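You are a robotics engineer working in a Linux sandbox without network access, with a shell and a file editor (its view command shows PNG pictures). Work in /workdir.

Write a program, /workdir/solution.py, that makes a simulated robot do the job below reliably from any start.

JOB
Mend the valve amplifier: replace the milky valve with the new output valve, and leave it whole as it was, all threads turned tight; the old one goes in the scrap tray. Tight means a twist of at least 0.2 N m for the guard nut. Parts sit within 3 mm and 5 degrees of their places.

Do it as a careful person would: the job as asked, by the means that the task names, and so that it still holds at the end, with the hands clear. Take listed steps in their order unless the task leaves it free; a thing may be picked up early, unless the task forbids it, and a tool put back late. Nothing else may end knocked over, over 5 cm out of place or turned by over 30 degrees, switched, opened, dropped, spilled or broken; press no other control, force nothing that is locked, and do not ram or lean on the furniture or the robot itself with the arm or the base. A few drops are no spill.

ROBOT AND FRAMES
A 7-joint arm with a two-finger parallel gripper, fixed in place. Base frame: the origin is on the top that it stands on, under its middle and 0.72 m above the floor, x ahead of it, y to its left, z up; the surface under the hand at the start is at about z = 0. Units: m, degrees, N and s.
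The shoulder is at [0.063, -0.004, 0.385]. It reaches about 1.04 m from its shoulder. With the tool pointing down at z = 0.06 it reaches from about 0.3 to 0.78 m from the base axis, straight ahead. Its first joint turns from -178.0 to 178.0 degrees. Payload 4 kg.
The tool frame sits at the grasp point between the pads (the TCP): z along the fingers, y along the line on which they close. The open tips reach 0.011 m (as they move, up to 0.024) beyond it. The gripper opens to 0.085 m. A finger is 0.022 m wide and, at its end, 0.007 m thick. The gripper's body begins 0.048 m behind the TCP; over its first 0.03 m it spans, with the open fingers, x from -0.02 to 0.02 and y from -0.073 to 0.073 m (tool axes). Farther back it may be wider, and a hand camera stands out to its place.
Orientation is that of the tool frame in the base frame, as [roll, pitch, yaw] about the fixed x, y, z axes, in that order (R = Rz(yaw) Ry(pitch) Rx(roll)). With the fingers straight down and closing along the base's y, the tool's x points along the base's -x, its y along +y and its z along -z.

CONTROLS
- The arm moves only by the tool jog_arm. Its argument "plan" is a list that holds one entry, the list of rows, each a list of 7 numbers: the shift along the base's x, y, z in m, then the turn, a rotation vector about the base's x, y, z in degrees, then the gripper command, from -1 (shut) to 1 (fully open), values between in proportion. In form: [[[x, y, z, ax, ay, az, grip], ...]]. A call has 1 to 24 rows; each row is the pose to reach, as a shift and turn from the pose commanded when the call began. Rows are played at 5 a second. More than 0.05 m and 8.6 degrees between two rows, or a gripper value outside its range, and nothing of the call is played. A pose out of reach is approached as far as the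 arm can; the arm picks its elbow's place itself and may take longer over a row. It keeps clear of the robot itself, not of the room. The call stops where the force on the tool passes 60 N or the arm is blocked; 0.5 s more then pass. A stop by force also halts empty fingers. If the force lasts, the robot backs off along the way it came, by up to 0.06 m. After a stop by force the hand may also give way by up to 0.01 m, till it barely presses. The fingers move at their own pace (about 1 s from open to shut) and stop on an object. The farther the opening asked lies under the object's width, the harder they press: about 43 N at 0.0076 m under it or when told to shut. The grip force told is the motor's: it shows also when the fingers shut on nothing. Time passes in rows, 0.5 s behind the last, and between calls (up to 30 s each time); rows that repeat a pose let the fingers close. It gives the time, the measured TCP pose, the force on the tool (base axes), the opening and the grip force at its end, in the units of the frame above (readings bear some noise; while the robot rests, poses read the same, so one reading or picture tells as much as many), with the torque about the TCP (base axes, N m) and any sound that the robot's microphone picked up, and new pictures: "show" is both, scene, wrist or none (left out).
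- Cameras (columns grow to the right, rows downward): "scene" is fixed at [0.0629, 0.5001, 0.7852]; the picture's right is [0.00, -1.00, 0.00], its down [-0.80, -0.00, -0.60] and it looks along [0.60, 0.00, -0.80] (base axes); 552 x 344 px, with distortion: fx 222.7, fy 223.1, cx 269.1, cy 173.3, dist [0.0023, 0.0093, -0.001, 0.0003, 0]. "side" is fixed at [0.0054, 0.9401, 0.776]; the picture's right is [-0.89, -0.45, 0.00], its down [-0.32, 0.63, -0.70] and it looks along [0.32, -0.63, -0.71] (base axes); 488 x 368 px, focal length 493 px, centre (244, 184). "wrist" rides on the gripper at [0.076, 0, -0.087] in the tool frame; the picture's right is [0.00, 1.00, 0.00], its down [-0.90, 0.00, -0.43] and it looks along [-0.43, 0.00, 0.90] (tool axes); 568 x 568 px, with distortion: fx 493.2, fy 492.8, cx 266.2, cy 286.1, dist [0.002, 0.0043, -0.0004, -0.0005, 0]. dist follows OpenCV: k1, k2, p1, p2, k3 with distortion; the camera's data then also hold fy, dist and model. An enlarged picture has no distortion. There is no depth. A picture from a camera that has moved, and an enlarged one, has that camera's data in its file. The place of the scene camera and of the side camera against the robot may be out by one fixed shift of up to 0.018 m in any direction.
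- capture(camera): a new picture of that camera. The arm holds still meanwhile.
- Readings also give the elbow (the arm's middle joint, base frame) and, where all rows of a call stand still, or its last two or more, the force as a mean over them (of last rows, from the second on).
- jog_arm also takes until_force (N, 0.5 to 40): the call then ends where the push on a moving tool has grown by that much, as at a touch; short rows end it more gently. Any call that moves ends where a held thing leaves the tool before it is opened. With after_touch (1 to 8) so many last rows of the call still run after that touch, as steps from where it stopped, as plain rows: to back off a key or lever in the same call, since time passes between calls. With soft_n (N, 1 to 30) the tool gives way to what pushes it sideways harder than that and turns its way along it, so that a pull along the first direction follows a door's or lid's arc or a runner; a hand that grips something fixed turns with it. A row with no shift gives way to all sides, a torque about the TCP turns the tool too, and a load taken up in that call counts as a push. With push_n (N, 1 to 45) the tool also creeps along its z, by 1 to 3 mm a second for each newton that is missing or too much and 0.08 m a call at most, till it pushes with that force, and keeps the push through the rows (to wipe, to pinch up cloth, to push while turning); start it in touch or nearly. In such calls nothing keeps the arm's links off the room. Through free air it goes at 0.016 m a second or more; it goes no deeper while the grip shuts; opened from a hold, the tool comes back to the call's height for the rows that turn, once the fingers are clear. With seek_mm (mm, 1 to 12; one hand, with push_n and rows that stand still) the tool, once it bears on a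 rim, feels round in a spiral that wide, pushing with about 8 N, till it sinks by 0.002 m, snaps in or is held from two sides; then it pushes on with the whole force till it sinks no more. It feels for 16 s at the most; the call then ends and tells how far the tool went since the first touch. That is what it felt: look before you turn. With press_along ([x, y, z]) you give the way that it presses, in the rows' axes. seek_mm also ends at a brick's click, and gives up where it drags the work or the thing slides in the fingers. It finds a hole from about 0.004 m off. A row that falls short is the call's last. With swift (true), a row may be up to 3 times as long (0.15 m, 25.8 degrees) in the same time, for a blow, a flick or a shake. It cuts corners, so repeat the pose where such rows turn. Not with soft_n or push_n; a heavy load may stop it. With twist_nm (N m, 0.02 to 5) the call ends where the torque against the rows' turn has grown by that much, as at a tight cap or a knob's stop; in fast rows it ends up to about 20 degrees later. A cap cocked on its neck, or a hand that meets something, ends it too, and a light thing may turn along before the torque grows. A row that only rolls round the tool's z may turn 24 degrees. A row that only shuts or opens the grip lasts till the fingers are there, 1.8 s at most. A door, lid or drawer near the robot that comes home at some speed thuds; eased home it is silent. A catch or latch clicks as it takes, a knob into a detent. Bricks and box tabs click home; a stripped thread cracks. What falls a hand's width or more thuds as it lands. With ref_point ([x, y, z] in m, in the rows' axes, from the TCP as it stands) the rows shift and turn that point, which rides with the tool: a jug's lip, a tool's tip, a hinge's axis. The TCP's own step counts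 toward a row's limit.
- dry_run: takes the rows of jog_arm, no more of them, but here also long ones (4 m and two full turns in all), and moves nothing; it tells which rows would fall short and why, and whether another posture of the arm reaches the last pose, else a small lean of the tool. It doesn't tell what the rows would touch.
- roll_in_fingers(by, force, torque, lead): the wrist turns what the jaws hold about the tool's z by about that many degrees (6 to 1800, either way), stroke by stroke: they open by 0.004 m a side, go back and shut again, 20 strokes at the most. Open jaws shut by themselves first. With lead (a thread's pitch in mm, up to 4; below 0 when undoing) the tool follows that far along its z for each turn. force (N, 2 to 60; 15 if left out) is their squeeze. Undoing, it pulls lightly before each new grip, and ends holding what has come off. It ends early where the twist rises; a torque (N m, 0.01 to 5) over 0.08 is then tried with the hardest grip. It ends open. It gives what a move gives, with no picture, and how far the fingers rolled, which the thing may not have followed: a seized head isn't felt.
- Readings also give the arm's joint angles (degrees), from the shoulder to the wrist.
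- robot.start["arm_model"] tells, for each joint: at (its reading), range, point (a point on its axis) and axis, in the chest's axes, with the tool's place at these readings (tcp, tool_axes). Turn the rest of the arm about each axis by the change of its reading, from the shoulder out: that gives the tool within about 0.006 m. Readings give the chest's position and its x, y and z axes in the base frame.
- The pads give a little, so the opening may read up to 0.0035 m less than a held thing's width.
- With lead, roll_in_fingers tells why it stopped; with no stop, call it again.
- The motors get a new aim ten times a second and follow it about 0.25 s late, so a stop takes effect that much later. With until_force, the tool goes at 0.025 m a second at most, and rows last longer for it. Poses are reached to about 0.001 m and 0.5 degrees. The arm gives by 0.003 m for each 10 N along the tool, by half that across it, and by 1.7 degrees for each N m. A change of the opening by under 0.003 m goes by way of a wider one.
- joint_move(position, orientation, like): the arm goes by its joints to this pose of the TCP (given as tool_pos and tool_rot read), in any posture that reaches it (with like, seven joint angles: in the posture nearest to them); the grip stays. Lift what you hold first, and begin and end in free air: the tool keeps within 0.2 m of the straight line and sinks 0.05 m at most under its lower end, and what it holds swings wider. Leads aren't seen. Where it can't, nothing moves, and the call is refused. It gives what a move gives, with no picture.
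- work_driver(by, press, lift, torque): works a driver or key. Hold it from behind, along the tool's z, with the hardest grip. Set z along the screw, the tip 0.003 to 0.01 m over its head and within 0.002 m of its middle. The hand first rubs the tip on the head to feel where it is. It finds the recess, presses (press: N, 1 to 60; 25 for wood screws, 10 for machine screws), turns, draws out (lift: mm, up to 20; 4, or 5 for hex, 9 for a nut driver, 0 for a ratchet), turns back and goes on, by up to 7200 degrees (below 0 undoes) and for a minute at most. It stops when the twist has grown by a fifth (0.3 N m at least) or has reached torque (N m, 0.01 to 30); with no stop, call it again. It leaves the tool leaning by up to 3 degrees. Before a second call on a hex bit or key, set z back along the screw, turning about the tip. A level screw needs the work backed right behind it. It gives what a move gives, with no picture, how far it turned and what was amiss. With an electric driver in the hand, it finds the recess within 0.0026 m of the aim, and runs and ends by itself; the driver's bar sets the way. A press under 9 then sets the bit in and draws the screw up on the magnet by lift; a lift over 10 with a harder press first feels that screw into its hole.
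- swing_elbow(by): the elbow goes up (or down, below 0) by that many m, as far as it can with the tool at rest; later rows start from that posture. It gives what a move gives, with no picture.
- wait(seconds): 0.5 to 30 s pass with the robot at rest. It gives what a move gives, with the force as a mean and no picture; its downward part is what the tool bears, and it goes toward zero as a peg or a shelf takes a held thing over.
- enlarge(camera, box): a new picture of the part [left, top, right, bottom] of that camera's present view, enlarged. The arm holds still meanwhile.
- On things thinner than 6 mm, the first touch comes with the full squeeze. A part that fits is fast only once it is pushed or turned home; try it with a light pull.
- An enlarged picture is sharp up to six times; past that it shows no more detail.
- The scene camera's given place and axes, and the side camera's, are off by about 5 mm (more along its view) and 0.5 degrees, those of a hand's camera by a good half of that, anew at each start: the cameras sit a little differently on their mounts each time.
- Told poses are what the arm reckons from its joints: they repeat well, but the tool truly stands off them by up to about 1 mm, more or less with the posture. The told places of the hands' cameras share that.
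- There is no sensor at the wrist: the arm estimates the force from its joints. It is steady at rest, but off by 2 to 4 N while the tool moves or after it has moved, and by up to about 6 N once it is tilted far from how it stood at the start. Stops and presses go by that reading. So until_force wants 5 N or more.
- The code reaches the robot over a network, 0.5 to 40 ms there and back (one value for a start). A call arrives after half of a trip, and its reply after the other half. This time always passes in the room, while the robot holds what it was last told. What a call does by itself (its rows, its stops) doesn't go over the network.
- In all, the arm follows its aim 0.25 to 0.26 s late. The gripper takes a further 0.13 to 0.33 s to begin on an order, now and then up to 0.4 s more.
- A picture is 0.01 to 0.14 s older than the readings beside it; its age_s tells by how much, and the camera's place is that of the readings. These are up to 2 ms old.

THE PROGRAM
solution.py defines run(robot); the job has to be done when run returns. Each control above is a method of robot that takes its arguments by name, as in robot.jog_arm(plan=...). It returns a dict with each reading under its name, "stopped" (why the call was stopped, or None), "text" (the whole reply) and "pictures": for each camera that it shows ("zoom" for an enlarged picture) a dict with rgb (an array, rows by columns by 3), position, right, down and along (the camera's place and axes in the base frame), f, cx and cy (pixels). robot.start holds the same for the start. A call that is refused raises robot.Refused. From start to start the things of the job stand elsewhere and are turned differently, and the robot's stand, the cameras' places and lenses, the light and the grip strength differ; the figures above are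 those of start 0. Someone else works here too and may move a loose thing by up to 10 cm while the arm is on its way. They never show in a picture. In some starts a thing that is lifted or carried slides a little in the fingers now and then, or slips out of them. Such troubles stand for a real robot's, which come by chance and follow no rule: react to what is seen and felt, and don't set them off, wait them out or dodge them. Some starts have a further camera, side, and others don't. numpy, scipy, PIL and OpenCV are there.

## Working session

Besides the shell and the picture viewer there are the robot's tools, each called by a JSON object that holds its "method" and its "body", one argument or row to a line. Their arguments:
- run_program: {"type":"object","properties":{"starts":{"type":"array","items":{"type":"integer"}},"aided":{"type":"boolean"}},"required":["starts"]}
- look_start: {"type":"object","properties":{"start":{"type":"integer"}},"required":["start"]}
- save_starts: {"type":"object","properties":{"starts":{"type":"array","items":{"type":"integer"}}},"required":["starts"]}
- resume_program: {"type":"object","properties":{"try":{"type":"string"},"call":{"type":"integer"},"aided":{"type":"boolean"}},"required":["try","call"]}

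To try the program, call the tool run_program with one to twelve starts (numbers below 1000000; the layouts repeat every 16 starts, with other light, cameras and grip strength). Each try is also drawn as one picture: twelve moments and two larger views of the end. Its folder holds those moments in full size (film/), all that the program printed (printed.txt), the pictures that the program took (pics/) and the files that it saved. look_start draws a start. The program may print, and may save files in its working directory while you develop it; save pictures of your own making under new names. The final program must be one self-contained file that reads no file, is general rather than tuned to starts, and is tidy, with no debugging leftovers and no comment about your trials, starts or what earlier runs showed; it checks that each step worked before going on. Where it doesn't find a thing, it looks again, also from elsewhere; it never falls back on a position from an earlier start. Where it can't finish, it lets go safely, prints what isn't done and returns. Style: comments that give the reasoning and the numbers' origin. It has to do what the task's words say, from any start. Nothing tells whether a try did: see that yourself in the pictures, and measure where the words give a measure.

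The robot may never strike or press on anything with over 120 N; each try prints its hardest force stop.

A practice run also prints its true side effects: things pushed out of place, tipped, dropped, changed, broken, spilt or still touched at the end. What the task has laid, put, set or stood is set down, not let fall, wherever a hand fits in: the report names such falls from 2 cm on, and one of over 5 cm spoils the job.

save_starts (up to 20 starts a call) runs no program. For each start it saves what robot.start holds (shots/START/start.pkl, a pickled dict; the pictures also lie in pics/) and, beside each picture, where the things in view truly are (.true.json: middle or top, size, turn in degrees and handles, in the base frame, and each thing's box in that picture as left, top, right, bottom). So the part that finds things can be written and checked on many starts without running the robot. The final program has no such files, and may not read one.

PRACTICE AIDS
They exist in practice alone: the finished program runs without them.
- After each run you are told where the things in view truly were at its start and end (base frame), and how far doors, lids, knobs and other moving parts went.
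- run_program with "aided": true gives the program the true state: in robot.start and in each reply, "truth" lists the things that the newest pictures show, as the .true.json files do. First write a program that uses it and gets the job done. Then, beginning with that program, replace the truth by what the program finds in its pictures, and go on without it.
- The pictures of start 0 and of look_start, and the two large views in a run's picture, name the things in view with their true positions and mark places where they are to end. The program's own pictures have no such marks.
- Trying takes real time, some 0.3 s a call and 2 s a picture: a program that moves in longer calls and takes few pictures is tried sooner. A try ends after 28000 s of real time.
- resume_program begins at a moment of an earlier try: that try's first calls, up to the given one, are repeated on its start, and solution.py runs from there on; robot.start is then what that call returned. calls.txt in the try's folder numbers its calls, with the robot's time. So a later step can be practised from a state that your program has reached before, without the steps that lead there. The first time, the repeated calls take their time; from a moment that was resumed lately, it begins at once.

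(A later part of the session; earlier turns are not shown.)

```bash
cd /workdir && ls && wc -l src/*.py dev/*.py && cat src/p1_geom.py src/p2_kin.py
```

```text
dev
pics
runs
shots
solution.py
src
start0
tab.py
   143 src/p1_geom.py
   164 src/p2_kin.py
   325 src/p3_vis.py
   245 src/p4_hand.py
   156 src/p5_parts.py
   462 src/p6_job.py
    82 dev/base.py
    21 dev/e1.py
    29 dev/e10.py
    15 dev/e2.py
    59 dev/e20.py
    20 dev/e21.py
    37 dev/e3.py
    60 dev/e4.py
    34 dev/e5.py
    24 dev/e6.py
     7 dev/e7.py
    37 dev/e8.py
    27 dev/e9.py
    16 dev/feas.py
    25 dev/feas2.py
    16 dev/lay.py
    41 dev/lib.py
    58 dev/main.py
    29 dev/meas.py
    15 dev/mk.py
    74 dev/mock.py
    11 dev/mont.py
    37 dev/wrap.py
  2269 total
"""Mends the valve amplifier: nuts and guard off, valves swapped, guard and nuts back on.

Lengths are in metres and angles in degrees.  A pose is a 4 x 4 matrix.  The amplifier's frame
has its origin on the table under the middle of the guard, x along the guard toward the scrap
tray, y toward the transformers and z up.  Sizes of things are measured from pictures.
"""
import cv2
import numpy as np
from scipy.ndimage import gaussian_filter1d
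from scipy.spatial.transform import Rotation

X, Y, Z = np.eye(3)

# The amplifier and what stands by it, in its own frame.
BOARD_TOP = 0.009
CHASSIS_TOP = 0.065
GUARD_TOP = 0.166
GUARD_HALF = np.array([0.124, 0.025])
GUARD_DEPTH = 0.015
VENTS_X = 0.028 * np.arange(-2, 3)
VENT_RADIUS = 0.0075
STUDS_X = (0.105, -0.105)
STUD_TOP = 0.174
SOCKETS_X = (0.0, 0.056, -0.056)
TRAY_AT = np.array([0.222, 0.025])
TRAY_HALF = np.array([0.05, 0.065])
TRAY_FLOOR = 0.013
TRAY_RIM = 0.037
STAND_AT = np.array([-0.215, 0.0])

# A nut's frame lies in the middle of its top face.
NUT_RADIUS = 0.0132
NUT_HEIGHT = 0.013
NUT_HEAD = 0.009    # the knurled part; a narrower collar lies under it
NUT_PITCH = 0.001
NUT_TURNS = 6       # the stud stands 8 mm proud, and its first 2 mm carry no thread

# A valve's frame lies at the tip of its spigot, with z toward the dome.
VALVE_LENGTH = 0.089
BASE_SPAN = (0.012, 0.034)
BASE_RADIUS = 0.0162
GLASS_RADIUS = 0.0146
GLASS_MIDDLE = 0.056
VALVE_SEAT = 0.066

# The gripper.
FULL_OPENING = 0.0852
SHUT = 0.0
HOVER = 0.04    # the last and the first stretch of a way are straight down and up, and slow
FLOORS = ("table", "board", "tray")


class Failure(Exception):
    """A step cannot be finished."""


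class Lost(Exception):
    """A thing has slipped out of the fingers, or was not caught by them."""


# ---------------------------------------------------------------- geometry

def unit(v):
    return np.asarray(v, float) / np.linalg.norm(v)


def level(angle):
    """The level direction at this azimuth."""
    return np.array([np.cos(np.radians(angle)), np.sin(np.radians(angle)), 0.0])


def azimuth(v):
    return np.degrees(np.arctan2(v[1], v[0]))


def pose(shift=(0, 0, 0), turn=(0, 0, 0)):
    """The pose with this shift and this rotation vector."""
    T = np.eye(4)
    T[:3, :3] = cv2.Rodrigues(np.radians(np.asarray(turn, float)))[0]
    T[:3, 3] = shift
    return T


def frame(origin, z, x):
    """The pose with this z axis, and with its x axis as near to x as can be."""
    z = unit(z)
    x = unit(x - z * np.dot(x, z))
    T = np.eye(4)
    T[:3] = np.column_stack([x, np.cross(z, x), z, origin])
    return T


def inverse(T):
    return np.linalg.inv(T)


def place(T, points):
    return np.asarray(points, float) @ T[:3, :3].T + T[:3, 3]


def downward(point, yaw):
    """The tool's pose at this point with the fingers straight down and its x at this azimuth."""
    return frame(point, -Z, level(yaw))


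def shifted(T, shift):
    return pose(shift) @ T


def turned(T, turn):
    """T turned about its own origin by a rotation vector in the outer axes."""
    return pose(T[:3, 3], turn) @ pose(-T[:3, 3]) @ T


def gap(start, end):
    """The shift and the rotation vector that lead from one pose to another."""
    turn = Rotation.from_matrix(end[:3, :3] @ start[:3, :3].T).as_rotvec(degrees=True)
    return end[:3, 3] - start[:3, 3], turn


def span(low, high, step):
    return np.linspace(low, high, max(2, int(np.ceil(abs(high - low) / step)) + 1))


def box_skin(xs, ys, zs, step):
    """Points on the faces of a box."""
    grid = np.stack(np.meshgrid(*[span(*r, step) for r in (xs, ys, zs)], indexing="ij"), -1)
    outer = np.ones(grid.shape[:3], bool)
    outer[1:-1, 1:-1, 1:-1] = False
    return grid[outer]


def ring(count):
    a = np.arange(count) * 2 * np.pi / count
    return np.column_stack([np.cos(a), np.sin(a), 0 * a])


def tube_skin(radius, zs, step):
    """Points on the wall of a cylinder about the z axis."""
    around = radius * ring(max(6, int(2 * np.pi * radius / step)))
    return np.vstack([around + z * Z for z in span(*zs, step)])


# ---------------------------------------------------------------- the arm's joints

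class Chain:
    """Forward and inverse kinematics from the arm model that the robot tells."""

    def __init__(self, start):
        model = start["arm_model"]
        axes = np.array(start["chest axes"])
        chest = frame(start["chest position"], axes[2], axes[0])
        self.at = np.array(model["at"])
        self.limits = np.array(model["range"])
        self.points = place(chest, model["point"])
        self.axes = np.array(model["axis"]) @ chest[:3, :3].T
        tool_axes = np.array(model["tool_axes"])
        self.tool = chest @ frame(model["tcp"], tool_axes[2], tool_axes[0])
        self.wrist_in_tool = place(inverse(self.tool), self.points[5])

    def forward(self, q):
        """The tool's pose, and a point on each joint's axis with that axis."""
        T, points, axes = np.eye(4), [], []
        for point, axis, angle in zip(self.points, self.axes, q - self.at):
            points.append(place(T, point))
            axes.append(T[:3, :3] @ axis)
            step = pose(turn=axis * angle)
            step[:3, 3] = point - step[:3, :3] @ point
            T = T @ step
        return T @ self.tool, np.array(points), np.array(axes)

    def postures(self, tool, swing):
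        """Elbow-up joint angles for this tool pose, with the third joint at `swing`."""
        wrist = place(tool, self.wrist_in_tool)
        q = np.array([azimuth(wrist - self.points[0]), 30, swing, 90, 0, 0, 0.0])
        for _ in range(25):  # joints 1, 2 and 4 place the wrist ...
            now, points, axes = self.forward(q)
            miss = wrist - points[5]
            if np.linalg.norm(miss) < 1e-4:
                break
            jacobian = np.cross(axes, points[5] - points)[[0, 1, 3]].T
            step = np.degrees(np.linalg.lstsq(jacobian, miss, rcond=1e-3)[0])
            q[[0, 1, 3]] += step / max(1, np.abs(step).max() / 25)
        else:
            return []
        # ... and the last three, whose axes meet there, turn the tool.
        basis = frame(wrist, axes[4], np.cross(axes[5], axes[4]))[:3, :3]
        M = basis.T @ tool[:3, :3] @ now[:3, :3].T @ basis
        found = []
        for side in (1, -1):
            q[4] = azimuth(side * M[:, 2])
            q[5] = side * np.degrees(np.arccos(np.clip(M[2, 2], -1, 1)))
            q[6] = azimuth(side * M[2] * [-1, 1, 0]) * np.sign(axes[4] @ axes[6])
            if self.slack(q) > 0:
                found.append(q.copy())
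        return found

    def follow(self, q, tool):
        """The posture that a straight move from q to a tool pose ends in, or None."""
        for _ in range(40):
            now, points, axes = self.forward(q)
            shift, turn = gap(now, tool)
            miss = np.concatenate([shift, np.radians(turn)])
            if np.linalg.norm(miss) < 1e-3:
                return q if self.slack(q) > -6 else None
            jacobian = np.hstack([np.cross(axes, now[:3, 3] - points), axes]).T
            step = np.degrees(np.linalg.lstsq(jacobian, miss, rcond=1e-3)[0])
            q = q + step / max(1, np.abs(step).max() / 8)
        return None

    def slack(self, q):
        """How far the joints stand inside their ranges, less 6 degrees kept for small moves."""
        return min((q - self.limits[:, 0]).min(), (self.limits[:, 1] - q).min()) - 6

    def strain(self, q):
        """Low for a posture with the elbow up and no joint near its end or stretched out."""
        return (abs(q[2]) + 0.3 * abs(q[4]) + 0.1 * abs(q[6]) + 4 * max(0, 20 - self.slack(q))
                + 4 * max(0, 35 - q[3]) + 2 * max(0, 25 - abs(q[5])) + 30 * (q[5] < 0))


# ---------------------------------------------------------------- what is in the way

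def fingertip(opening):
    """How far the tips reach beyond the TCP: they move on an arc as the fingers shut."""
    return np.interp(opening, [0.035, 0.06, FULL_OPENING], [0.024, 0.020, 0.011])


def hand_skin(opening):
    """Points on the gripper, its cameras and the wrist, in the tool frame."""
    tip, pad = fingertip(opening), opening / 2
    knee, knuckle = np.array([0, pad + 0.032, tip - 0.046]), np.array([0, 0.071, -0.08])
    finger = np.vstack([
        box_skin((-0.011, 0.011), (pad, pad + 0.0075), (tip - 0.037, tip), 0.004),
        box_skin((-0.008, 0.008), (pad + 0.014, pad + 0.0145), (tip - 0.042, tip - 0.007), 0.005),
        box_skin((-0.0195, 0.0195), (pad, pad + 0.014), (-0.06, tip - 0.04), 0.008),
        *[knee + (knuckle - knee) * t + x * X
          for t in span(0, 1, 0.1) for x in (-0.014, -0.005, 0.005, 0.014)],
        box_skin((-0.014, 0.014), (0.05, 0.071), (-0.1, -0.08), 0.01)])
    return np.vstack([
        finger, finger * [1, -1, 1],
        box_skin((-0.02, 0.02), (-0.03, 0.03), (-0.06, -0.048), 0.008),
        tube_skin(0.043, (-0.125, -0.068), 0.012),
        tube_skin(0.05, (-0.36, -0.135), 0.02),
        box_skin((0.04, 0.098), (-0.022, 0.022), (-0.12, -0.07), 0.01),
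        box_skin((0.04, 0.088), (-0.05, 0.05), (-0.2, -0.135), 0.015)])


class Solid:
    """A box, or with a radius a cylinder along z, given in the frame T."""

    def __init__(self, T, xs, ys, zs, radius=0.0):
        limits = np.array([xs, ys, zs], float)
        self.middle = T @ pose(limits.mean(1))
        self.into = inverse(self.middle)
        self.half = np.abs(limits[:, 1] - limits[:, 0]) / 2
        self.radius = radius
        self.top = self.middle[2, 3] + self.half[2]

    @classmethod
    def cylinder(cls, T, x, y, radius, zs):
        return cls(T, (x, x), (y, y), zs, radius)

    def distances(self, points):
        out = np.abs(place(self.into, points)) - self.half
        beside = np.hypot(*np.maximum(out[:, :2], 0).T) + np.minimum(out[:, :2].max(1), 0)
        out = np.column_stack([beside - self.radius, out[:, 2]])
        return np.hypot(*np.maximum(out, 0).T) + np.minimum(out.max(1), 0)

    def corners(self):
        box = box_skin(*np.outer(self.half, [-1, 1]), 10)
        return place(self.middle, (box[:, None] + self.radius * ring(16)).reshape(-1, 3))


def robot_solids(cameras):
    """The table, and what belongs to the robot, by name."""
    base = np.eye(4)
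    return {"table": Solid(base, (-2, 2), (-2, 2), (-1, 0)),
            "robot's plate": Solid(base, (-0.09, 0.135), (-0.145, 0.215), (0, 0.1)),
            "mast": Solid.cylinder(base, -0.05, 0.155, 0.028, (0, 1.5)),
            **{("camera", k): Solid(pose(position), *[(-0.03, 0.03)] * 3)
               for k, position in enumerate(cameras)}}


def bench_solids(amp):
    """The amplifier and what stands about it, by name."""
    return {
        "board": Solid(amp, (-0.29, 0.29), (-0.11, 0.16), (-1, BOARD_TOP)),
        "chassis": Solid(amp, (-0.131, 0.131), (-0.051, 0.121), (0, CHASSIS_TOP)),
        "knobs": Solid(amp, (-0.11, 0.11), (-0.068, 0), (0.015, 0.06)),
        "transformers": Solid(amp, (-0.118, 0.113), (0.056, 0.12), (0, 0.129)),
        "stand": Solid.cylinder(amp, *STAND_AT, 0.0245, (0, 0.0255)),
        "leaflet": Solid(amp @ pose((0, 0.17, 0), (-45, 0, 0)), (-0.33, 0.3), (0, 0.2), (0, 0.4)),
        "microphone": Solid(amp, (0.25, 0.37), (0.23, 0.6), (0.2, 0.42)),
        "cloths": Solid(amp, (0.4, 0.7), (0.0, 0.4), (0, 0.09)),
        **{("post", x): Solid.cylinder(amp, x, 0, 0.0065, (0, STUD_TOP)) for x in STUDS_X},
        **{("socket", x): Solid.cylinder(amp, x, 0, BASE_RADIUS, (0, VALVE_SEAT + VALVE_LENGTH))
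           for x in SOCKETS_X}}


def tray_solids(tray):
    """The floor and the four walls of a tray whose frame lies on the table under its middle."""
    (x, y), wall, zs = TRAY_HALF, 0.005, (0, TRAY_RIM)
    return {"tray": Solid(tray, (-x, x), (-y, y), (-1, TRAY_FLOOR)),
            **{("rim x", s): Solid(tray, (s * x, s * (x + wall)), (-y, y), zs) for s in (1, -1)},
            **{("rim y", s): Solid(tray, (-x, x), (s * y, s * (y + wall)), zs) for s in (1, -1)}}
```

```bash
cd /workdir && cat src/p3_vis.py
```

```text
# ---------------------------------------------------------------- pictures

def ramp(values, low, high):
    return np.clip((values - low) / (high - low), 0, 1)


def sample(image, pixels):
    """The image at these pixels (an array of rows by columns by 2), interpolated."""
    pixels = pixels.astype(np.float32)
    return cv2.remap(image, pixels[..., 0], pixels[..., 1], cv2.INTER_LINEAR,
                     borderMode=cv2.BORDER_REPLICATE)


class View:
    """A picture, its camera, and which of its pixels show the scene rather than the hand."""

    def __init__(self, picture, mount=np.eye(4)):
        self.rgb = picture["rgb"].astype(np.float32)
        self.camera = frame(picture["position"], picture["along"], picture["right"]) @ mount
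        self.focal = np.array([picture["f"], picture.get("fy", picture["f"])])
        self.centre = np.array([picture["cx"], picture["cy"]])
        self.dist = np.array(picture.get("dist", np.zeros(5)))
        self.clear = np.zeros(self.rgb.shape[:2], np.uint8)
        self.clear[2:-2, 2:-2] = 1

    def project(self, local):
        """The pixels of points given in the camera's own frame."""
        xy = np.clip(local[..., :2] / np.maximum(local[..., 2:], 1e-3), -3, 3)
        k1, k2, p1, p2, k3 = self.dist
        r2 = (xy ** 2).sum(-1, keepdims=True)
        gain = 1 + r2 * (k1 + r2 * (k2 + r2 * k3)) + 2 * (xy @ [p2, p1])[..., None]
        return (xy * gain + r2 * [p2, p1]) * self.focal + self.centre

    def pixels(self, points):
        return self.project(place(inverse(self.camera), points))

    def scale(self, point):
        """Pixels to the metre at this point."""
        return self.focal[0] / max(place(inverse(self.camera), point)[2], 0.03)

    def hide(self, points):
        """Leave out the part of the picture that these points span."""
        local = place(inverse(self.camera), points)
        pixels = self.project(local[local[:, 2] > 0.03])
        if len(pixels) > 2:
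            cv2.fillConvexPoly(self.clear, cv2.convexHull(np.round(pixels).astype(np.int32)), 0)

    def lookup(self, image, pixels):
        """The image's values at these pixels, and whether they show the scene."""
        height, width = self.clear.shape
        columns = np.clip(np.round(pixels[..., 0]), 0, width - 1).astype(int)
        rows = np.clip(np.round(pixels[..., 1]), 0, height - 1).astype(int)
        return image[rows, columns], self.clear[rows, columns] > 0

    def colours(self):
        """Soft maps of yellow and red.  Ratios of channels don't change with light and shade:
        log green/blue is over 1 on guard and tray, 0.4 on the table and 0 on the board;
        log red/green is 0.8 on the board and under 0.4 on the others."""
        r, g, b = np.log(cv2.GaussianBlur(self.rgb, (0, 0), 0.7) + 4).transpose(2, 0, 1)
        return ramp(g - b, 0.5, 0.75), ramp(r - g, 0.35, 0.6) * ramp(g - b, 0.45, 0.25)

    def light(self):
        """Log of the red channel, in which black parts stand out from board and table alike."""
        return np.log(cv2.GaussianBlur(self.rgb[..., 0], (0, 0), 0.7) + 8)

    def warmth(self):
        """High on board, table and guard, low on black or grey parts, in sun and in shade."""
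        r, _, b = np.log(cv2.GaussianBlur(self.rgb, (0, 0), 0.7) + 8).transpose(2, 0, 1)
        return r - 0.85 * b

    def unblackness(self):
        """Low on black parts, also where they lie on grey metal."""
        return self.warmth() + 0.5 * self.light()

    def yellowness(self):
        """A map whose edges are those of the guard, whatever the light on it."""
        _, g, b = cv2.GaussianBlur(self.rgb, (0, 0), 0.7).transpose(2, 0, 1)
        return 2 * (g - b) / (g + b + 40)


# ---------------------------------------------------------------- finding things roughly

def patch(xs, ys, z, step):
    x, y = np.meshgrid(span(*xs, step), span(*ys, step))
    return np.column_stack([x.ravel(), y.ravel(), np.full(x.size, z)])


def best_place(view, pattern, places, yaws, most):
    """The pose at which a pattern fits the picture best, and its score of at most 1.

    A pattern is a list of (map, points of the thing, the map's expected values there); at most
    `most` points of each are used.  The score is their mean correlation, lessened where the map
    is flat (it should vary by well over 0.05) or where points are out of sight.
    """
    into = inverse(view.camera)
    origins = place(into, places).astype(np.float32)
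    best = (-np.inf, None)
    for yaw in yaws:
        turn = into[:3, :3] @ pose(turn=yaw * Z)[:3, :3]
        score = 0
        for image, points, expected in pattern:
            some = np.random.default_rng(0).permutation(len(points))[:most]
            local = origins[:, None] + (points[some] @ turn.T).astype(np.float32)
            values, clear = view.lookup(image, view.project(local))
            share = clear / np.maximum(clear.sum(1, keepdims=True), 1)
            a, b = [v - (share * v).sum(1, keepdims=True) for v in (values, expected[some])]
            spreads = [(share * v * v).sum(1) + 0.05 ** 2 for v in (a, b)]
            score += (share * a * b).sum(1) * np.sqrt(clear.mean(1) / (spreads[0] * spreads[1]))
        k = int(np.argmax(score))
        if score[k] / len(pattern) > best[0]:
            best = (score[k] / len(pattern), pose(places[k], yaw * Z))
    return best


def spots(view, mask, z, step):
    """The places at height z that the marked pixels show, thinned out to one in each cell."""
    rows, columns = np.nonzero(mask & (view.clear > 0))
    rays = np.column_stack([(np.column_stack([columns, rows]) - view.centre) / view.focal,
                            np.ones(len(rows))]) @ view.camera[:3, :3].T
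    rays, eye = rays[rays[:, 2] < -0.1], view.camera[:3, 3]
    points = eye + rays * ((z - eye[2]) / rays[:, 2:])
    points = points[np.hypot(*points[:, :2].T) < 1.0]
    cells = np.unique(np.round(points[:, :2] / step), axis=0) * step
    return np.column_stack([cells, np.full(len(cells), z)])


def search(view, pattern, places, step, yaws):
    """best_place over the given places and yaws, then twice more finely about the best."""
    if len(places) == 0:
        return 0.0, np.eye(4)
    score, T = best_place(view, pattern, places, yaws, 200)
    turns = np.linspace(-1, 1, 7) * (yaws[1] - yaws[0]) if len(yaws) > 1 else np.zeros(1)
    for fine in (1, 1 / 3):
        near = T[:3, 3] + fine * patch((-step, step), (-step, step), 0, step / 2.9)
        score, T = best_place(view, pattern, near, azimuth(T[:3, 0]) + fine * turns, 2000)
    return score, T


def within(points, xs, half_y):
    return (points[:, 0] > xs[0]) & (points[:, 0] < xs[1]) & (np.abs(points[:, 1]) < half_y)


def spot_amplifier(view):
    """A score and the amplifier's frame, from the colours of board, tray and guard."""
    yellow, red = view.colours()
    floor = patch((-0.33, 0.33), (-0.15, 0.2), BOARD_TOP, 0.012)
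    tray = within(floor - [*TRAY_AT, 0], (-TRAY_HALF[0], TRAY_HALF[0]), TRAY_HALF[1])
    board = within(floor - 0.025 * Y, (-0.29, 0.29), 0.135) & ~tray
    open_floor = ~within(floor - 0.1 * Y, (-0.15, 0.15), 0.16)
    chassis = patch((-0.125, 0.125), (-0.045, 0.11), CHASSIS_TOP, 0.02)
    guard = patch((-0.12, 0.12), (-0.02, 0.02), GUARD_TOP, 0.01)
    pattern = [(red, np.vstack([floor[open_floor], chassis]), np.r_[board[open_floor], 0 * chassis[:, 0]]),
               (yellow, np.vstack([floor[open_floor], guard]), np.r_[tray[open_floor], 1 + 0 * guard[:, 0]])]
    reds = spots(view, red > 0.8, 0, 0.025)[:, None] + patch((-0.1, 0.1), (-0.1, 0.1), 0, 0.025)
    places = np.unique(np.round(reds.reshape(-1, 3) / 0.025), axis=0) * 0.025
    return search(view, pattern, places, 0.025, np.arange(0, 360, 10))


def spot_guard(view, places, yaws, nuts_on=False):
    """A score and the guard's frame: more yellow than what is round it and seen in its vents.

    With the nuts on, these mark its ends, beyond which the yellow tray may show.
    """
    x, y = GUARD_HALF
    reach = x if nuts_on else x + 0.02
    points = patch((-reach, reach), (-y - 0.01, y + 0.01), 0, 0.002)
    vents = np.hypot(np.abs(points[:, :1] - VENTS_X).min(1), points[:, 1]) < VENT_RADIUS
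    nuts = np.hypot(np.abs(points[:, :1] - STUDS_X).min(1), points[:, 1]) < NUT_RADIUS * nuts_on
    points[nuts, 2] = NUT_HEIGHT / 2
    sheet = within(points, (-x, x), y) & ~vents & ~nuts
    return search(view, [(view.yellowness(), points, 1.0 * sheet)], places, 0.006, yaws)


def spot_tray(view, places):
    """A score and the tray's frame, which lies on the table: a yellow oblong with a rim."""
    x, y = TRAY_HALF + 0.005
    points = patch((-x - 0.02, x + 0.02), (-y - 0.02, y + 0.02), TRAY_RIM - 0.007, 0.003)
    pattern = [(view.yellowness(), points, 1.0 * within(points, (-x, x), y))]
    return search(view, pattern, places, 0.008, np.arange(0, 180, 10))


def spot_nut(view, places):
    """A score and the frame of a nut that lies flat: a black disc with light all round it."""
    points = patch((-0.024, 0.024), (-0.024, 0.024), -NUT_HEAD / 2, 0.002)
    r = np.hypot(*points[:, :2].T)
    keep = (r > 0.005) & (r < 0.024)
    pattern = [(view.unblackness(), points[keep], ramp(r[keep], 0.012, 0.016))]
    return search(view, pattern, places, 0.004, [0])


def spot_valve(view, places):
    """A score, the frame of a valve that lies with its middle at one of the places, and by how
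    much it scores better than when turned end for end.

    Its base is black from side to side, while the glass shows a black core only half as wide.
    """
    points = patch((-0.01, VALVE_LENGTH + 0.01), (-0.025, 0.025), 0, 0.0015)
    warmth = np.ones(len(points))
    for xs, radius, value in [((0.002, 0.012), 0.01, 0.3), ((0, 0.012), 0.004, 0),
                              (BASE_SPAN, BASE_RADIUS, 0), ((BASE_SPAN[1], 0.076), GLASS_RADIUS, 0.55),
                              ((0.038, 0.068), 0.007, 0.05), ((0.076, 0.082), 0.014, 0.15),
                              ((0.082, 0.088), 0.012, 0.1)]:
        warmth[within(points, xs, radius)] = value
    pattern = [(view.warmth(), points - VALVE_LENGTH / 2 * X, warmth)]
    one = search(view, pattern, places, 0.005, np.arange(0, 360, 10))
    near = one[1][:3, 3] + patch((-0.01, 0.01), (-0.01, 0.01), 0, 0.005)
    other = search(view, pattern, near, 0.005, azimuth(-one[1][:3, 0]) + np.array([-5, 0, 5]))
    score, T = max(one, other, key=lambda found: found[0])
    valve = frame(T[:3, 3] - VALVE_LENGTH / 2 * T[:3, 0], T[:3, 0], -Z)
    return score, valve, abs(one[0] - other[0])


# ---------------------------------------------------------------- fitting outlines

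def prism_outline(eye, points, normals, depth):
    """The outline of a plate whose top face has these rim points and outward normals: where a
    wall faces the eye it is the wall's lower edge.  Gives points, tangents and the way out."""
    lower = np.einsum("ij,ij->i", normals, eye - points) > 0
    return (points - np.outer(lower * depth, Z), np.cross(Z, normals),
            normals + np.outer(1 - 2 * lower, Z))


def guard_outline(eye):
    """The guard's sides, ends and vents; its frame lies in the middle of its top face."""
    (x, y), sheet = GUARD_HALF, 0.002
    along, across = span(-x + 0.004, x - 0.004, 0.004), span(-y + 0.005, y - 0.005, 0.002)
    rims = [(v * X + VENT_RADIUS * ring(24), -ring(24), sheet) for v in VENTS_X]
    for s in (1, -1):
        rims.append((np.outer(along, X) + s * y * Y, np.tile(s * Y, (len(along), 1)), GUARD_DEPTH))
        rims.append((np.outer(across, Y) + s * x * X, np.tile(s * X, (len(across), 1)), sheet))
    return [np.vstack(part) for part in zip(*[prism_outline(eye, *rim) for rim in rims])]


def lathe_outline(eye, profile):
    """The outline of a convex turned part, given as (radius, z) from its foot to its top."""
    profile = np.array(profile)
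    faces = np.vstack([(0, -1), [unit(d[::-1] * [1, -1]) for d in np.diff(profile, axis=0)], (0, 1)])
    around, parts = ring(72), []
    for k, (radius, z) in enumerate(profile):  # a corner shows where just one of its faces does
        points = radius * around + z * Z
        below, above = [n * around + m * Z for n, m in faces[k:k + 2]]
        facing = [np.einsum("ij,ij->i", n, eye - points) > 0 for n in (below, above)]
        keep = facing[0] != facing[1]
        parts.append((points[keep], np.cross(Z, around[keep]), (below + above)[keep]))
    for (n, m), low, high in zip(faces[1:], profile, profile[1:]):  # where sight grazes a face
        cosine = (low[0] - m / n * (eye[2] - low[1])) / max(np.hypot(*eye[:2]), 1e-6)
        if abs(cosine) < 1:
            for side in (1, -1):
                out = level(azimuth(eye) + side * np.degrees(np.arccos(cosine)))
                a, b = low[0] * out + low[1] * Z, high[0] * out + high[1] * Z
                t = span(0.1, 0.9, 0.001 / np.linalg.norm(b - a))[:, None]
                parts.append((a + t * (b - a), unit(b - a) + 0 * t, n * out + m * Z + 0 * t))
    return [np.vstack(part) for part in zip(*parts)]


def nut_outline(eye):
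    return lathe_outline(eye, [(NUT_RADIUS, -NUT_HEAD), (NUT_RADIUS, 0)])


def valve_outline(eye):
    """The sides and the foot of the black base; the clear glass shows too little."""
    (low, high), radius = BASE_SPAN, BASE_RADIUS - 0.0005  # light spills over its dark edge
    parts = lathe_outline(eye, [(radius - 0.001, low), (radius, low + 0.001), (radius, high)])
    return [part[parts[0][:, 2] < high - 0.002] for part in parts]


def find_edges(view, image, pixels, normals, reach):
    """How far along each normal the image rises most steeply, whether it does so clearly,
    and whether that stretch is in plain view."""
    steps = np.arange(-reach - 2, reach + 2.1, 0.5)
    lines = pixels[:, None] + normals[:, None] * steps[:, None]
    slope = 2 * gaussian_filter1d(sample(image, lines), 1.6, axis=1, order=1)
    peak = 4 + np.argmax((slope * np.exp(-0.5 * (steps / reach) ** 2))[:, 4:-4], axis=1)
    before, at, after = [slope[np.arange(len(peak)), peak + k] for k in (-1, 0, 1)]
    fine = np.clip(0.5 * (before - after) / np.minimum(before - 2 * at + after, -1e-6), -1, 1)
    clear = view.lookup(image, lines[:, [4, len(steps) // 2, -5]])[1].all(1)
    return steps[peak] + 0.5 * fine, clear & (at > 0.03), clear


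def fit(views, images, outline, guess, spread, reaches, mount_spread=(0,) * 6):
    """Fit a thing's outline to the edges in some pictures.

    The images are brighter outside the thing than in it.  spread tells how far the guess may be
    off, as shifts and turns in the thing's own axes (0 holds one fixed); mount_spread tells the
    same of the camera's mount.  Edges are sought within each of the reaches (metres) in turn.
    Gives the pose, the correction of the mount, and the share of the outline that was matched.
    """
    spread = np.array([*spread, *mount_spread], float)
    x = np.zeros(12)

    def poses(x):
        x = x * spread
        return guess @ pose(x[:3], x[3:6]), pose(x[6:9], x[9:])

    def seen(view, x):
        thing, mount = poses(x)
        return inverse(view.camera @ mount) @ thing

    for reach in reaches:
        slopes, misses, widths, shown = [], [], [], 0
        for view, image in zip(views, images):
            T = seen(view, x)
            points, tangents, outward = outline(inverse(T)[:3, 3])
            pixels, ahead, out = [view.project(place(T, points + 1e-4 * d))
                                  for d in (0, tangents, outward)]
            normals = (ahead - pixels)[:, ::-1] * [1, -1]
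            normals *= np.sign(np.einsum("ij,ij->i", normals, out - pixels))[:, None]
            normals /= np.linalg.norm(normals, axis=1, keepdims=True) + 1e-12
            width = max(2.0, reach * view.scale(guess[:3, 3]))
            miss, good, clear = find_edges(view, image, pixels, normals, width)
            moved = [view.project(place(seen(view, x + 1e-3 * e), points)) for e in np.eye(12)]
            slopes.append(1e3 * np.einsum("kij,ij->ik", moved - pixels, normals)[good])
            misses.append(miss[good])
            widths.append(np.full(good.sum(), width))
            shown += clear.sum()
        J, misses, widths = np.vstack(slopes), np.concatenate(misses), np.concatenate(widths)
        step = np.zeros(12)
        for share in (1, 0.6, 0.4, 0.3, 0.25, 0.25):  # edges that don't agree count less and less
            left = (misses - J @ step) / (share * widths)
            weights = 1 / (1 + left ** 2) ** 2 / (0.5 * widths) ** 2
            step = np.linalg.solve((J.T * weights) @ J + np.eye(12), (J.T * weights) @ misses - x)
        x = x + step
    return (*poses(x), (np.abs(left) < 2).sum() / max(shown, 30))
```

```bash
cd /workdir && cat src/p4_hand.py
```

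```text
# ---------------------------------------------------------------- moving the hand

def hide_fingers(view, tool, opening):
    """Leave the pads, and the links behind them, out of a picture from the hand camera."""
    skin = hand_skin(opening)
    for side in (1, -1):
        finger = skin[(side * skin[:, 1] > 0) & (skin[:, 2] > -0.045)]
        link = finger[:, 2] < fingertip(opening) - 0.039
        view.hide(place(tool, finger[link]))
        view.hide(place(tool, finger[~link]))


class Hand:
    """Moves the tool, takes pictures, and keeps track of what is in the way."""

    def __init__(self, robot):
        self.robot = robot
        self.chain = Chain(robot.start)
        self.part = None               # the part in the fingers
        self.held = np.eye(4)          # its pose in the tool frame
        self.heard = ""                # the sounds picked up since this was last emptied
        self.note(robot.start)
        self.aim = self.tool           # the pose last commanded: rows count from it
        self.opening = FULL_OPENING    # the opening last commanded
        pictures = robot.start["pictures"]
        self.solids = robot_solids([p["position"] for name, p in pictures.items() if name != "wrist"])
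        self.whole = View(pictures["wrist"])
        self.lens = inverse(self.tool) @ self.whole.camera
        self.mount = np.eye(4)         # how far the hand camera is off its told place

    def note(self, reply):
        """Take in the readings of a reply."""
        turn = Rotation.from_euler("xyz", reply["tool_rot"], degrees=True)
        self.tool = pose(reply["tool_pos"], turn.as_rotvec(degrees=True))
        self.joints = np.array(reply["joint angles"])
        self.width = reply["gripper_width"]
        self.heard += str(reply.get("heard", ""))
        return reply

    def watch_part(self):
        """Keep track of the part held, and raise Lost if the fingers have shut without it."""
        part = self.part
        if part is not None:
            part.near = place(self.tool @ self.held, part.middle)
            if self.width < part.widths[0] - 0.004:
                self.part = None
                raise Lost(f"the {part.name} slipped out of the fingers")

    def play(self, steps, **options):
        """Play steps of (shift, turn, opening).  Tells why they stopped, or None."""
        rows = [[*map(float, shift), *map(float, turn),
                 float(np.clip(2 * opening / FULL_OPENING - 1, -1, 1))]
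                for shift, turn, opening in steps]
        reply = self.note(self.robot.jog_arm(plan=[rows], **options))
        shift, turn, self.opening = steps[-1]
        stopped = reply["stopped"] or ("out of reach" if "out of reach" in reply["text"] else None)
        if stopped and "until_force" in options and shift.any():
            # The command stays on the rows' line, as far along it as the tool got.
            share = gap(self.aim, self.tool)[0] @ shift / (shift @ shift)
            self.aim = shifted(turned(self.aim, share * turn), share * shift)
        elif stopped or "push_n" in options:
            self.aim = self.tool
        else:
            self.aim = shifted(turned(self.aim, turn), shift)
        self.watch_part()
        return stopped

    def grip(self, opening):
        self.play([(np.zeros(3), np.zeros(3), opening)])

    def move(self, target, stride=0.03, **options):
        """Go straight to a pose, by at most this stride a row.  Tells why it stopped, or None."""
        while True:
            shift, turn = gap(self.aim, target)
            count = int(max(np.linalg.norm(shift) / stride, np.linalg.norm(turn) / 7)) + 1
            stopped = self.play([(shift * k / count, turn * k / count, self.opening)
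                                 for k in range(1, min(count, 24) + 1)], **options)
            if stopped or count <= 24:
                return stopped

    def glide(self, target):
        """A straight move through what should be free air."""
        stopped = self.move(target)
        if stopped:
            raise Failure("the arm was stopped on its way: " + stopped)

    def feel(self, target, force=7, stride=0.003):
        """Go slowly toward a pose until something pushes back.  Tells how far short it ends.

        The force reading jumps by up to 4 N as the arm sets off, so a stop counts only if a
        second go gets no farther.
        """
        way = unit(target[:3, 3] - self.aim[:3, 3])
        short = np.inf
        while True:
            stopped = self.move(target, stride, until_force=force)
            before, short = short, gap(self.tool, target)[0] @ way
            if not stopped or short > before - 0.002:
                return short

    def spin(self, angle, rise=0.0):
        """Turn the downward tool about its own axis.  At over 12 degrees a row the last joint
        can't keep up, and the elbow swings far out."""
        count = int(np.ceil(abs(angle) / 12))
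        stopped = self.play([(rise * k / count * Z, angle * k / count * Z, self.opening)
                             for k in range(1, count + 1)])
        if stopped:
            raise Failure("the hand was stopped in turning: " + stopped)

    def seek(self, radius, force):
        """Feel round in a spiral for the hole that the part held belongs in, and push it in."""
        self.play([(np.zeros(3), np.zeros(3), self.opening)], seek_mm=1000 * radius,
                  push_n=force, press_along=[0, 0, -1])

    # ---- keeping clear

    def clearance(self, tool, skin, but=()):
        """The least distance from these points of the tool frame to anything in the room."""
        points = place(tool, skin)
        return min(s.distances(points).min() for name, s in self.solids.items() if name not in but)

    def arm_clearance(self, q):
        """The same for the upper arm and the forearm, whose radius is about 0.055 m."""
        _, joints, _ = self.chain.forward(q)
        t = span(0, 1, 0.1)[:, None]
        links = np.vstack([joints[a] + t * (joints[b] - joints[a]) for a, b in ((1, 3), (3, 5))])
        return self.clearance(np.eye(4), links) - 0.055

    def posture(self, tool):
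        """The strain and the joint angles of the easiest clear posture for a pose, or (inf, None).

        The same pose gives the same posture, so the error of the told pose, which goes with
        the posture, repeats too.
        """
        best = (np.inf, None)
        for swing in (0, 25, -25, 50, -50, 75, -75):
            if best[0] < abs(swing):
                break
            for q in self.chain.postures(tool, swing):
                room = self.arm_clearance(q)
                strain = self.chain.strain(q) + 2000 * max(0, 0.06 - room)
                if room > 0.025 and strain < best[0]:
                    best = (strain, q)
        return best

    def easiest(self, choices, opening, least=0.002, but=()):
        """The best of some (cost, tool pose) that the hand can come down to, or None.

        Each millimetre of room under 6 more than the least counts as much as 10 of strain.
        """
        skin, best = hand_skin(opening), (np.inf, None)
        for cost, tool in sorted(choices, key=lambda choice: choice[0]):
            if cost >= best[0]:
                break
            above = shifted(tool, HOVER * Z)
            room = min(self.clearance(tool, skin, (*but, *FLOORS)),
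                       self.clearance(above, skin, but)) - least
            cost += 1e4 * max(0, 0.006 - room)
            if room > 0 and cost < best[0]:
                cost += max(self.posture(tool)[0], self.posture(above)[0])
                best = min(best, (cost, tool), key=lambda choice: choice[0])
        return best[1]

    def swing_is_clear(self, first, last, skin):
        """Whether all keeps its distance while the joints turn evenly between two postures."""
        for t in span(0, 1, 2 / max(np.abs(last - first).max(), 2)):
            q = first + t * (last - first)
            if self.clearance(self.chain.forward(q)[0], skin) < 0.018 or self.arm_clearance(q) < 0.015:
                return False
        return True

    def swing(self, target, q):
        """Go to a pose by the joints.  In legs of 45 degrees the arm keeps to the way checked."""
        first, count = self.joints, int(np.abs(q - self.joints).max() / 45) + 1
        for k in range(1, count + 1):
            like = first + (q - first) * k / count
            leg = target if k == count else self.chain.forward(like)[0]
            angles = Rotation.from_matrix(leg[:3, :3]).as_euler("xyz", degrees=True)
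            reply = self.note(self.robot.joint_move(
                position=leg[:3, 3].tolist(), orientation=angles.tolist(), like=like.tolist()))
            self.aim = self.tool if reply["stopped"] else leg
            self.watch_part()
            if reply["stopped"]:
                raise Failure("the arm was stopped on its way: " + reply["stopped"])

    def travel(self, target):
        """Go to a pose in free air: up as far as it takes, across by the joints, and down."""
        skin = hand_skin(self.width)
        if self.part is not None:
            skin = np.vstack([skin, place(self.held, self.part.skin)])
        for height in np.arange(min(self.aim[2, 3], target[2, 3]), 0.62, 0.02):
            first, last = [shifted(T, max(height - T[2, 3], 0) * Z) for T in (self.aim, target)]
            q_first, q_last = self.chain.follow(self.joints, first), self.posture(last)[1]
            if q_first is not None and q_last is not None and self.swing_is_clear(q_first, q_last, skin):
                break
        else:
            raise Failure("there is no clear way for the arm")
        if first[2, 3] > self.aim[2, 3] + 1e-3:
            self.glide(first)
        self.swing(last, q_last)
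        if last[2, 3] > target[2, 3] + 1e-3:
            self.glide(target)

    # ---- looking

    def look(self, around=None, radius=0.0):
        """A picture from the hand camera; given a point, enlarged to show that radius round it."""
        camera = self.tool @ self.lens
        if around is None:
            picture = self.robot.capture(camera="wrist")["pictures"]["wrist"]
        else:
            self.whole.camera = camera @ self.mount
            limit = min(self.whole.clear.shape) - 1
            half = min(radius * self.whole.scale(around), limit / 2)
            middle = np.clip(self.whole.pixels(around), half, limit - half)
            box = [int(v) for v in (*(middle - half), *(middle + half))]
            picture = self.robot.enlarge(camera="wrist", box=box)["pictures"]["zoom"]
        # A picture's own told place isn't quite rigid with the tool, which is what matters here.
        view = View({**picture, "position": camera[:3, 3]}, self.mount)
        hide_fingers(view, self.tool, self.width)
        return view

    def look_down_on(self, point, distance=0.3):
        """A picture of a point from as nearly straight above as the arm gets, or None."""
        choices = []
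        for lean in (5, 15, 25, 35):
            for side in range(0, 360, 45):
                along = place(pose(turn=lean * level(side + 90)), -Z)
                for near in (0, 0.05):
                    eye = point - (distance - near) * along
                    for up in self.outward(point) + np.array([0, -60, 60]):
                        camera = frame(eye, along, np.cross(along, level(up)))
                        choices.append((2 * lean + 500 * near, camera @ inverse(self.lens)))
        tool = self.easiest(choices, FULL_OPENING, least=0.03)
        if tool is None:
            return None
        self.travel(tool)
        self.grip(FULL_OPENING)
        return self.look()

    def outward(self, point):
        """The azimuth of the downward tool's x with the last joint in the middle of its range."""
        return azimuth(point - self.chain.points[0])
```

```bash
cd /workdir && cat src/p5_parts.py
```

```text
# ---------------------------------------------------------------- the loose parts

class Part:
    """A loose part: where it was last known to be, and how it is found and gripped.

    skin holds points on it and middle its middle, in its own frame; rest is how high that frame
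    lies over what the part lies on.  The fingers open by `opening` for it, and then read a width
    within `widths`.  A spot with a score under `sure` isn't this part.
    """

    def __init__(self, name, at):
        self.name = name
        self.pose = at              # where it last lay
        self.near = self.centre()   # where it last was, lying or carried

    def centre(self):
        return place(self.pose, self.middle)

    def solid(self):
        return Solid(self.pose, *zip(self.skin.min(0), self.skin.max(0)))

    def measure(self, hand):
        """The part's pose in the tool frame, as far as the hand camera can tell it."""
        return hand.held


class Nut(Part):
    skin = tube_skin(NUT_RADIUS, (-NUT_HEIGHT, 0), 0.006)
    middle = -NUT_HEIGHT / 2 * Z
    rest, floors = NUT_HEIGHT, (*FLOORS, "chassis", "guard")
    opening, widths, sure = 0.036, (0.022, 0.028), 0.75
    grip_height = fingertip(0.026) - NUT_HEAD - 0.0005  # the pads just cover the knurled head

    parking = (-0.22, -0.18, 0)

    def yaws(self, along, outward):
        return outward + np.array([0, 180])

    def spot(self, view, places):
        return spot_nut(view, places)

    def sight(self, hand):
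        """The pose as seen from just above the grasp, or None if it isn't there."""
        view = hand.look(self.centre(), 0.04)
        score, rough = spot_nut(view, self.pose[:3, 3] + patch(*[(-0.012, 0.012)] * 2, 0, 0.004))
        if score < self.sure:
            return None
        shift = fit([view], [view.unblackness()], nut_outline, rough, (0.003, 0.003, 0, 0, 0, 0),
                    (0.003, 0.002, 0.001, 0.0007))[0][:3, 3] - self.pose[:3, 3]
        return shifted(self.pose, shift)

    def grasps(self):
        return [(0, downward(self.pose[:3, 3] + self.grip_height * Z, yaw)) for yaw in range(0, 360, 15)]

    def lying(self, point, yaw):
        return pose(point + self.rest * Z, yaw * Z)


class Guard(Part):
    skin = box_skin(*np.outer(GUARD_HALF, [-1, 1]), (-GUARD_DEPTH, 0), 0.01)
    middle = -GUARD_DEPTH / 2 * Z
    rest, floors = GUARD_DEPTH, FLOORS
    opening, widths, sure = 0.068, (0.046, 0.053), 0.55
    grip_height = fingertip(0.05) - GUARD_DEPTH + 0.003  # the tips end 3 mm above its edges

    parking = (-0.02, -0.16, 0)

    def yaws(self, along, outward):
        return along + np.array([0, 180])

    def spot(self, view, places):
        score, T = spot_guard(view, places, np.arange(0, 180, 10))
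        return score, T if T[:3, 0] @ self.pose[:3, 0] > 0 else turned(T, 180 * Z)

    def fit(self, view, guess, spread):
        """Its pose from its edges, or None if too few of them are where they should be."""
        T, _, share = fit([view], [-view.yellowness()], guard_outline, guess, spread,
                          (0.006, 0.004, 0.003, 0.002, 0.0012, 0.001))
        return T if share > 0.45 else None

    def sight(self, hand):
        return self.fit(hand.look(), self.pose, (0.005, 0.005, 0.002, 1, 2, 2))

    def measure(self, hand):
        seen = self.fit(hand.look(), hand.tool @ hand.held, (0.005, 0.001, 0.003, 0.5, 4, 0.5))
        return hand.held if seen is None else inverse(hand.tool) @ seen

    def grasps(self):
        return [(0, self.pose @ frame(self.grip_height * Z, -Z, side * X)) for side in (1, -1)]

    def lying(self, point, yaw):
        return pose(point + self.rest * Z, yaw * Z)


class Valve(Part):
    skin = np.vstack([tube_skin(0.01, (0, BASE_SPAN[0]), 0.006),
                      tube_skin(BASE_RADIUS, (BASE_SPAN[0], VALVE_LENGTH), 0.006)])
    middle = VALVE_LENGTH / 2 * Z
    rest, floors = 0.0155, FLOORS
    opening, widths, sure = 0.039, (0.026, 0.034), 0.55

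    parking = (-0.12, -0.26, 0)

    def yaws(self, along, outward):
        return outward + np.array([180, 135, 225, 100, 260])

    def spot(self, view, places):
        return spot_valve(view, places)[:2]

    def sight(self, hand):
        near = self.centre() + patch(*[(-0.012, 0.012)] * 2, 0, 0.004)
        score, seen, _ = spot_valve(hand.look(), near)
        return seen if score > self.sure and seen[:3, 2] @ self.pose[:3, 2] > 0.95 else None

    def measure(self, hand):
        guess = hand.tool @ hand.held
        view = hand.look(place(guess, 0.03 * Z), 0.045)
        seen, _, share = fit([view], [view.warmth()], valve_outline, guess, (0.004, 0.001, 0.006, 0.5, 5, 0),
                             (0.008, 0.005, 0.003, 0.002, 0.001, 0.0007))
        if share < 0.4:
            return hand.held
        # The picture tells the place along the axis well, but the depth between the pads only
        # to 3 mm and the lean to 3 degrees; within that, the grasp tells them better.
        shift, turn = gap(np.eye(4), inverse(guess) @ seen)
        if abs(shift[0]) < 0.003 and abs(turn[1]) < 3:
            return hand.held @ pose(shift[2] * Z)
        return inverse(hand.tool) @ seen

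    @staticmethod
    def grasp(lean, along=GLASS_MIDDLE, roll=0):
        """The tool's pose in the valve's frame: it comes along x, `lean` degrees off the valve's
        axis, with the camera over the base, and the tips' lowest corner 11 mm past the axis.
        Rolled about that axis one tip goes lower, so then they go less deep."""
        s, c = np.sin(np.radians(lean)), np.cos(np.radians(lean))
        depth = 0.011 - 0.03 * abs(np.sin(np.radians(roll)))
        back = fingertip(0.03) * s + 0.011 * abs(c) - depth
        return pose(turn=roll * Z) @ frame((along + back * c / s) * Z - back * X,
                                           s * X - c * Z, -s * Z - c * X)

    def grasps(self):
        """First those across the glass, with which it goes between the other valves and lies
        flat in the tray; then any that lifts it, to lay it down where such a grasp fits."""
        good = [(3 * abs(lean - 70) + 3 * abs(roll) + 3000 * abs(along - GLASS_MIDDLE),
                 self.pose @ self.grasp(lean, along, roll))
                for lean in (60, 65, 70, 80) for roll in (0, 10, -10) for along in (0.05, 0.056, 0.064)]
        end_for_end = pose(VALVE_LENGTH * Z, 180 * X)
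        other = [(1000 + abs(lean - 90) + 3 * abs(roll) + 1000 * abs(along - VALVE_LENGTH / 2),
                  self.pose @ end @ self.grasp(lean, along, roll))
                 for lean in (60, 75, 90, 105, 120) for roll in (0, 10, -10)
                 for along in (0.022, 0.034, 0.045, 0.056, 0.067) for end in (np.eye(4), end_for_end)]
        return good + other

    def lying(self, point, yaw):
        return frame(point + self.rest * Z - VALVE_LENGTH / 2 * level(yaw), level(yaw), -Z)
```

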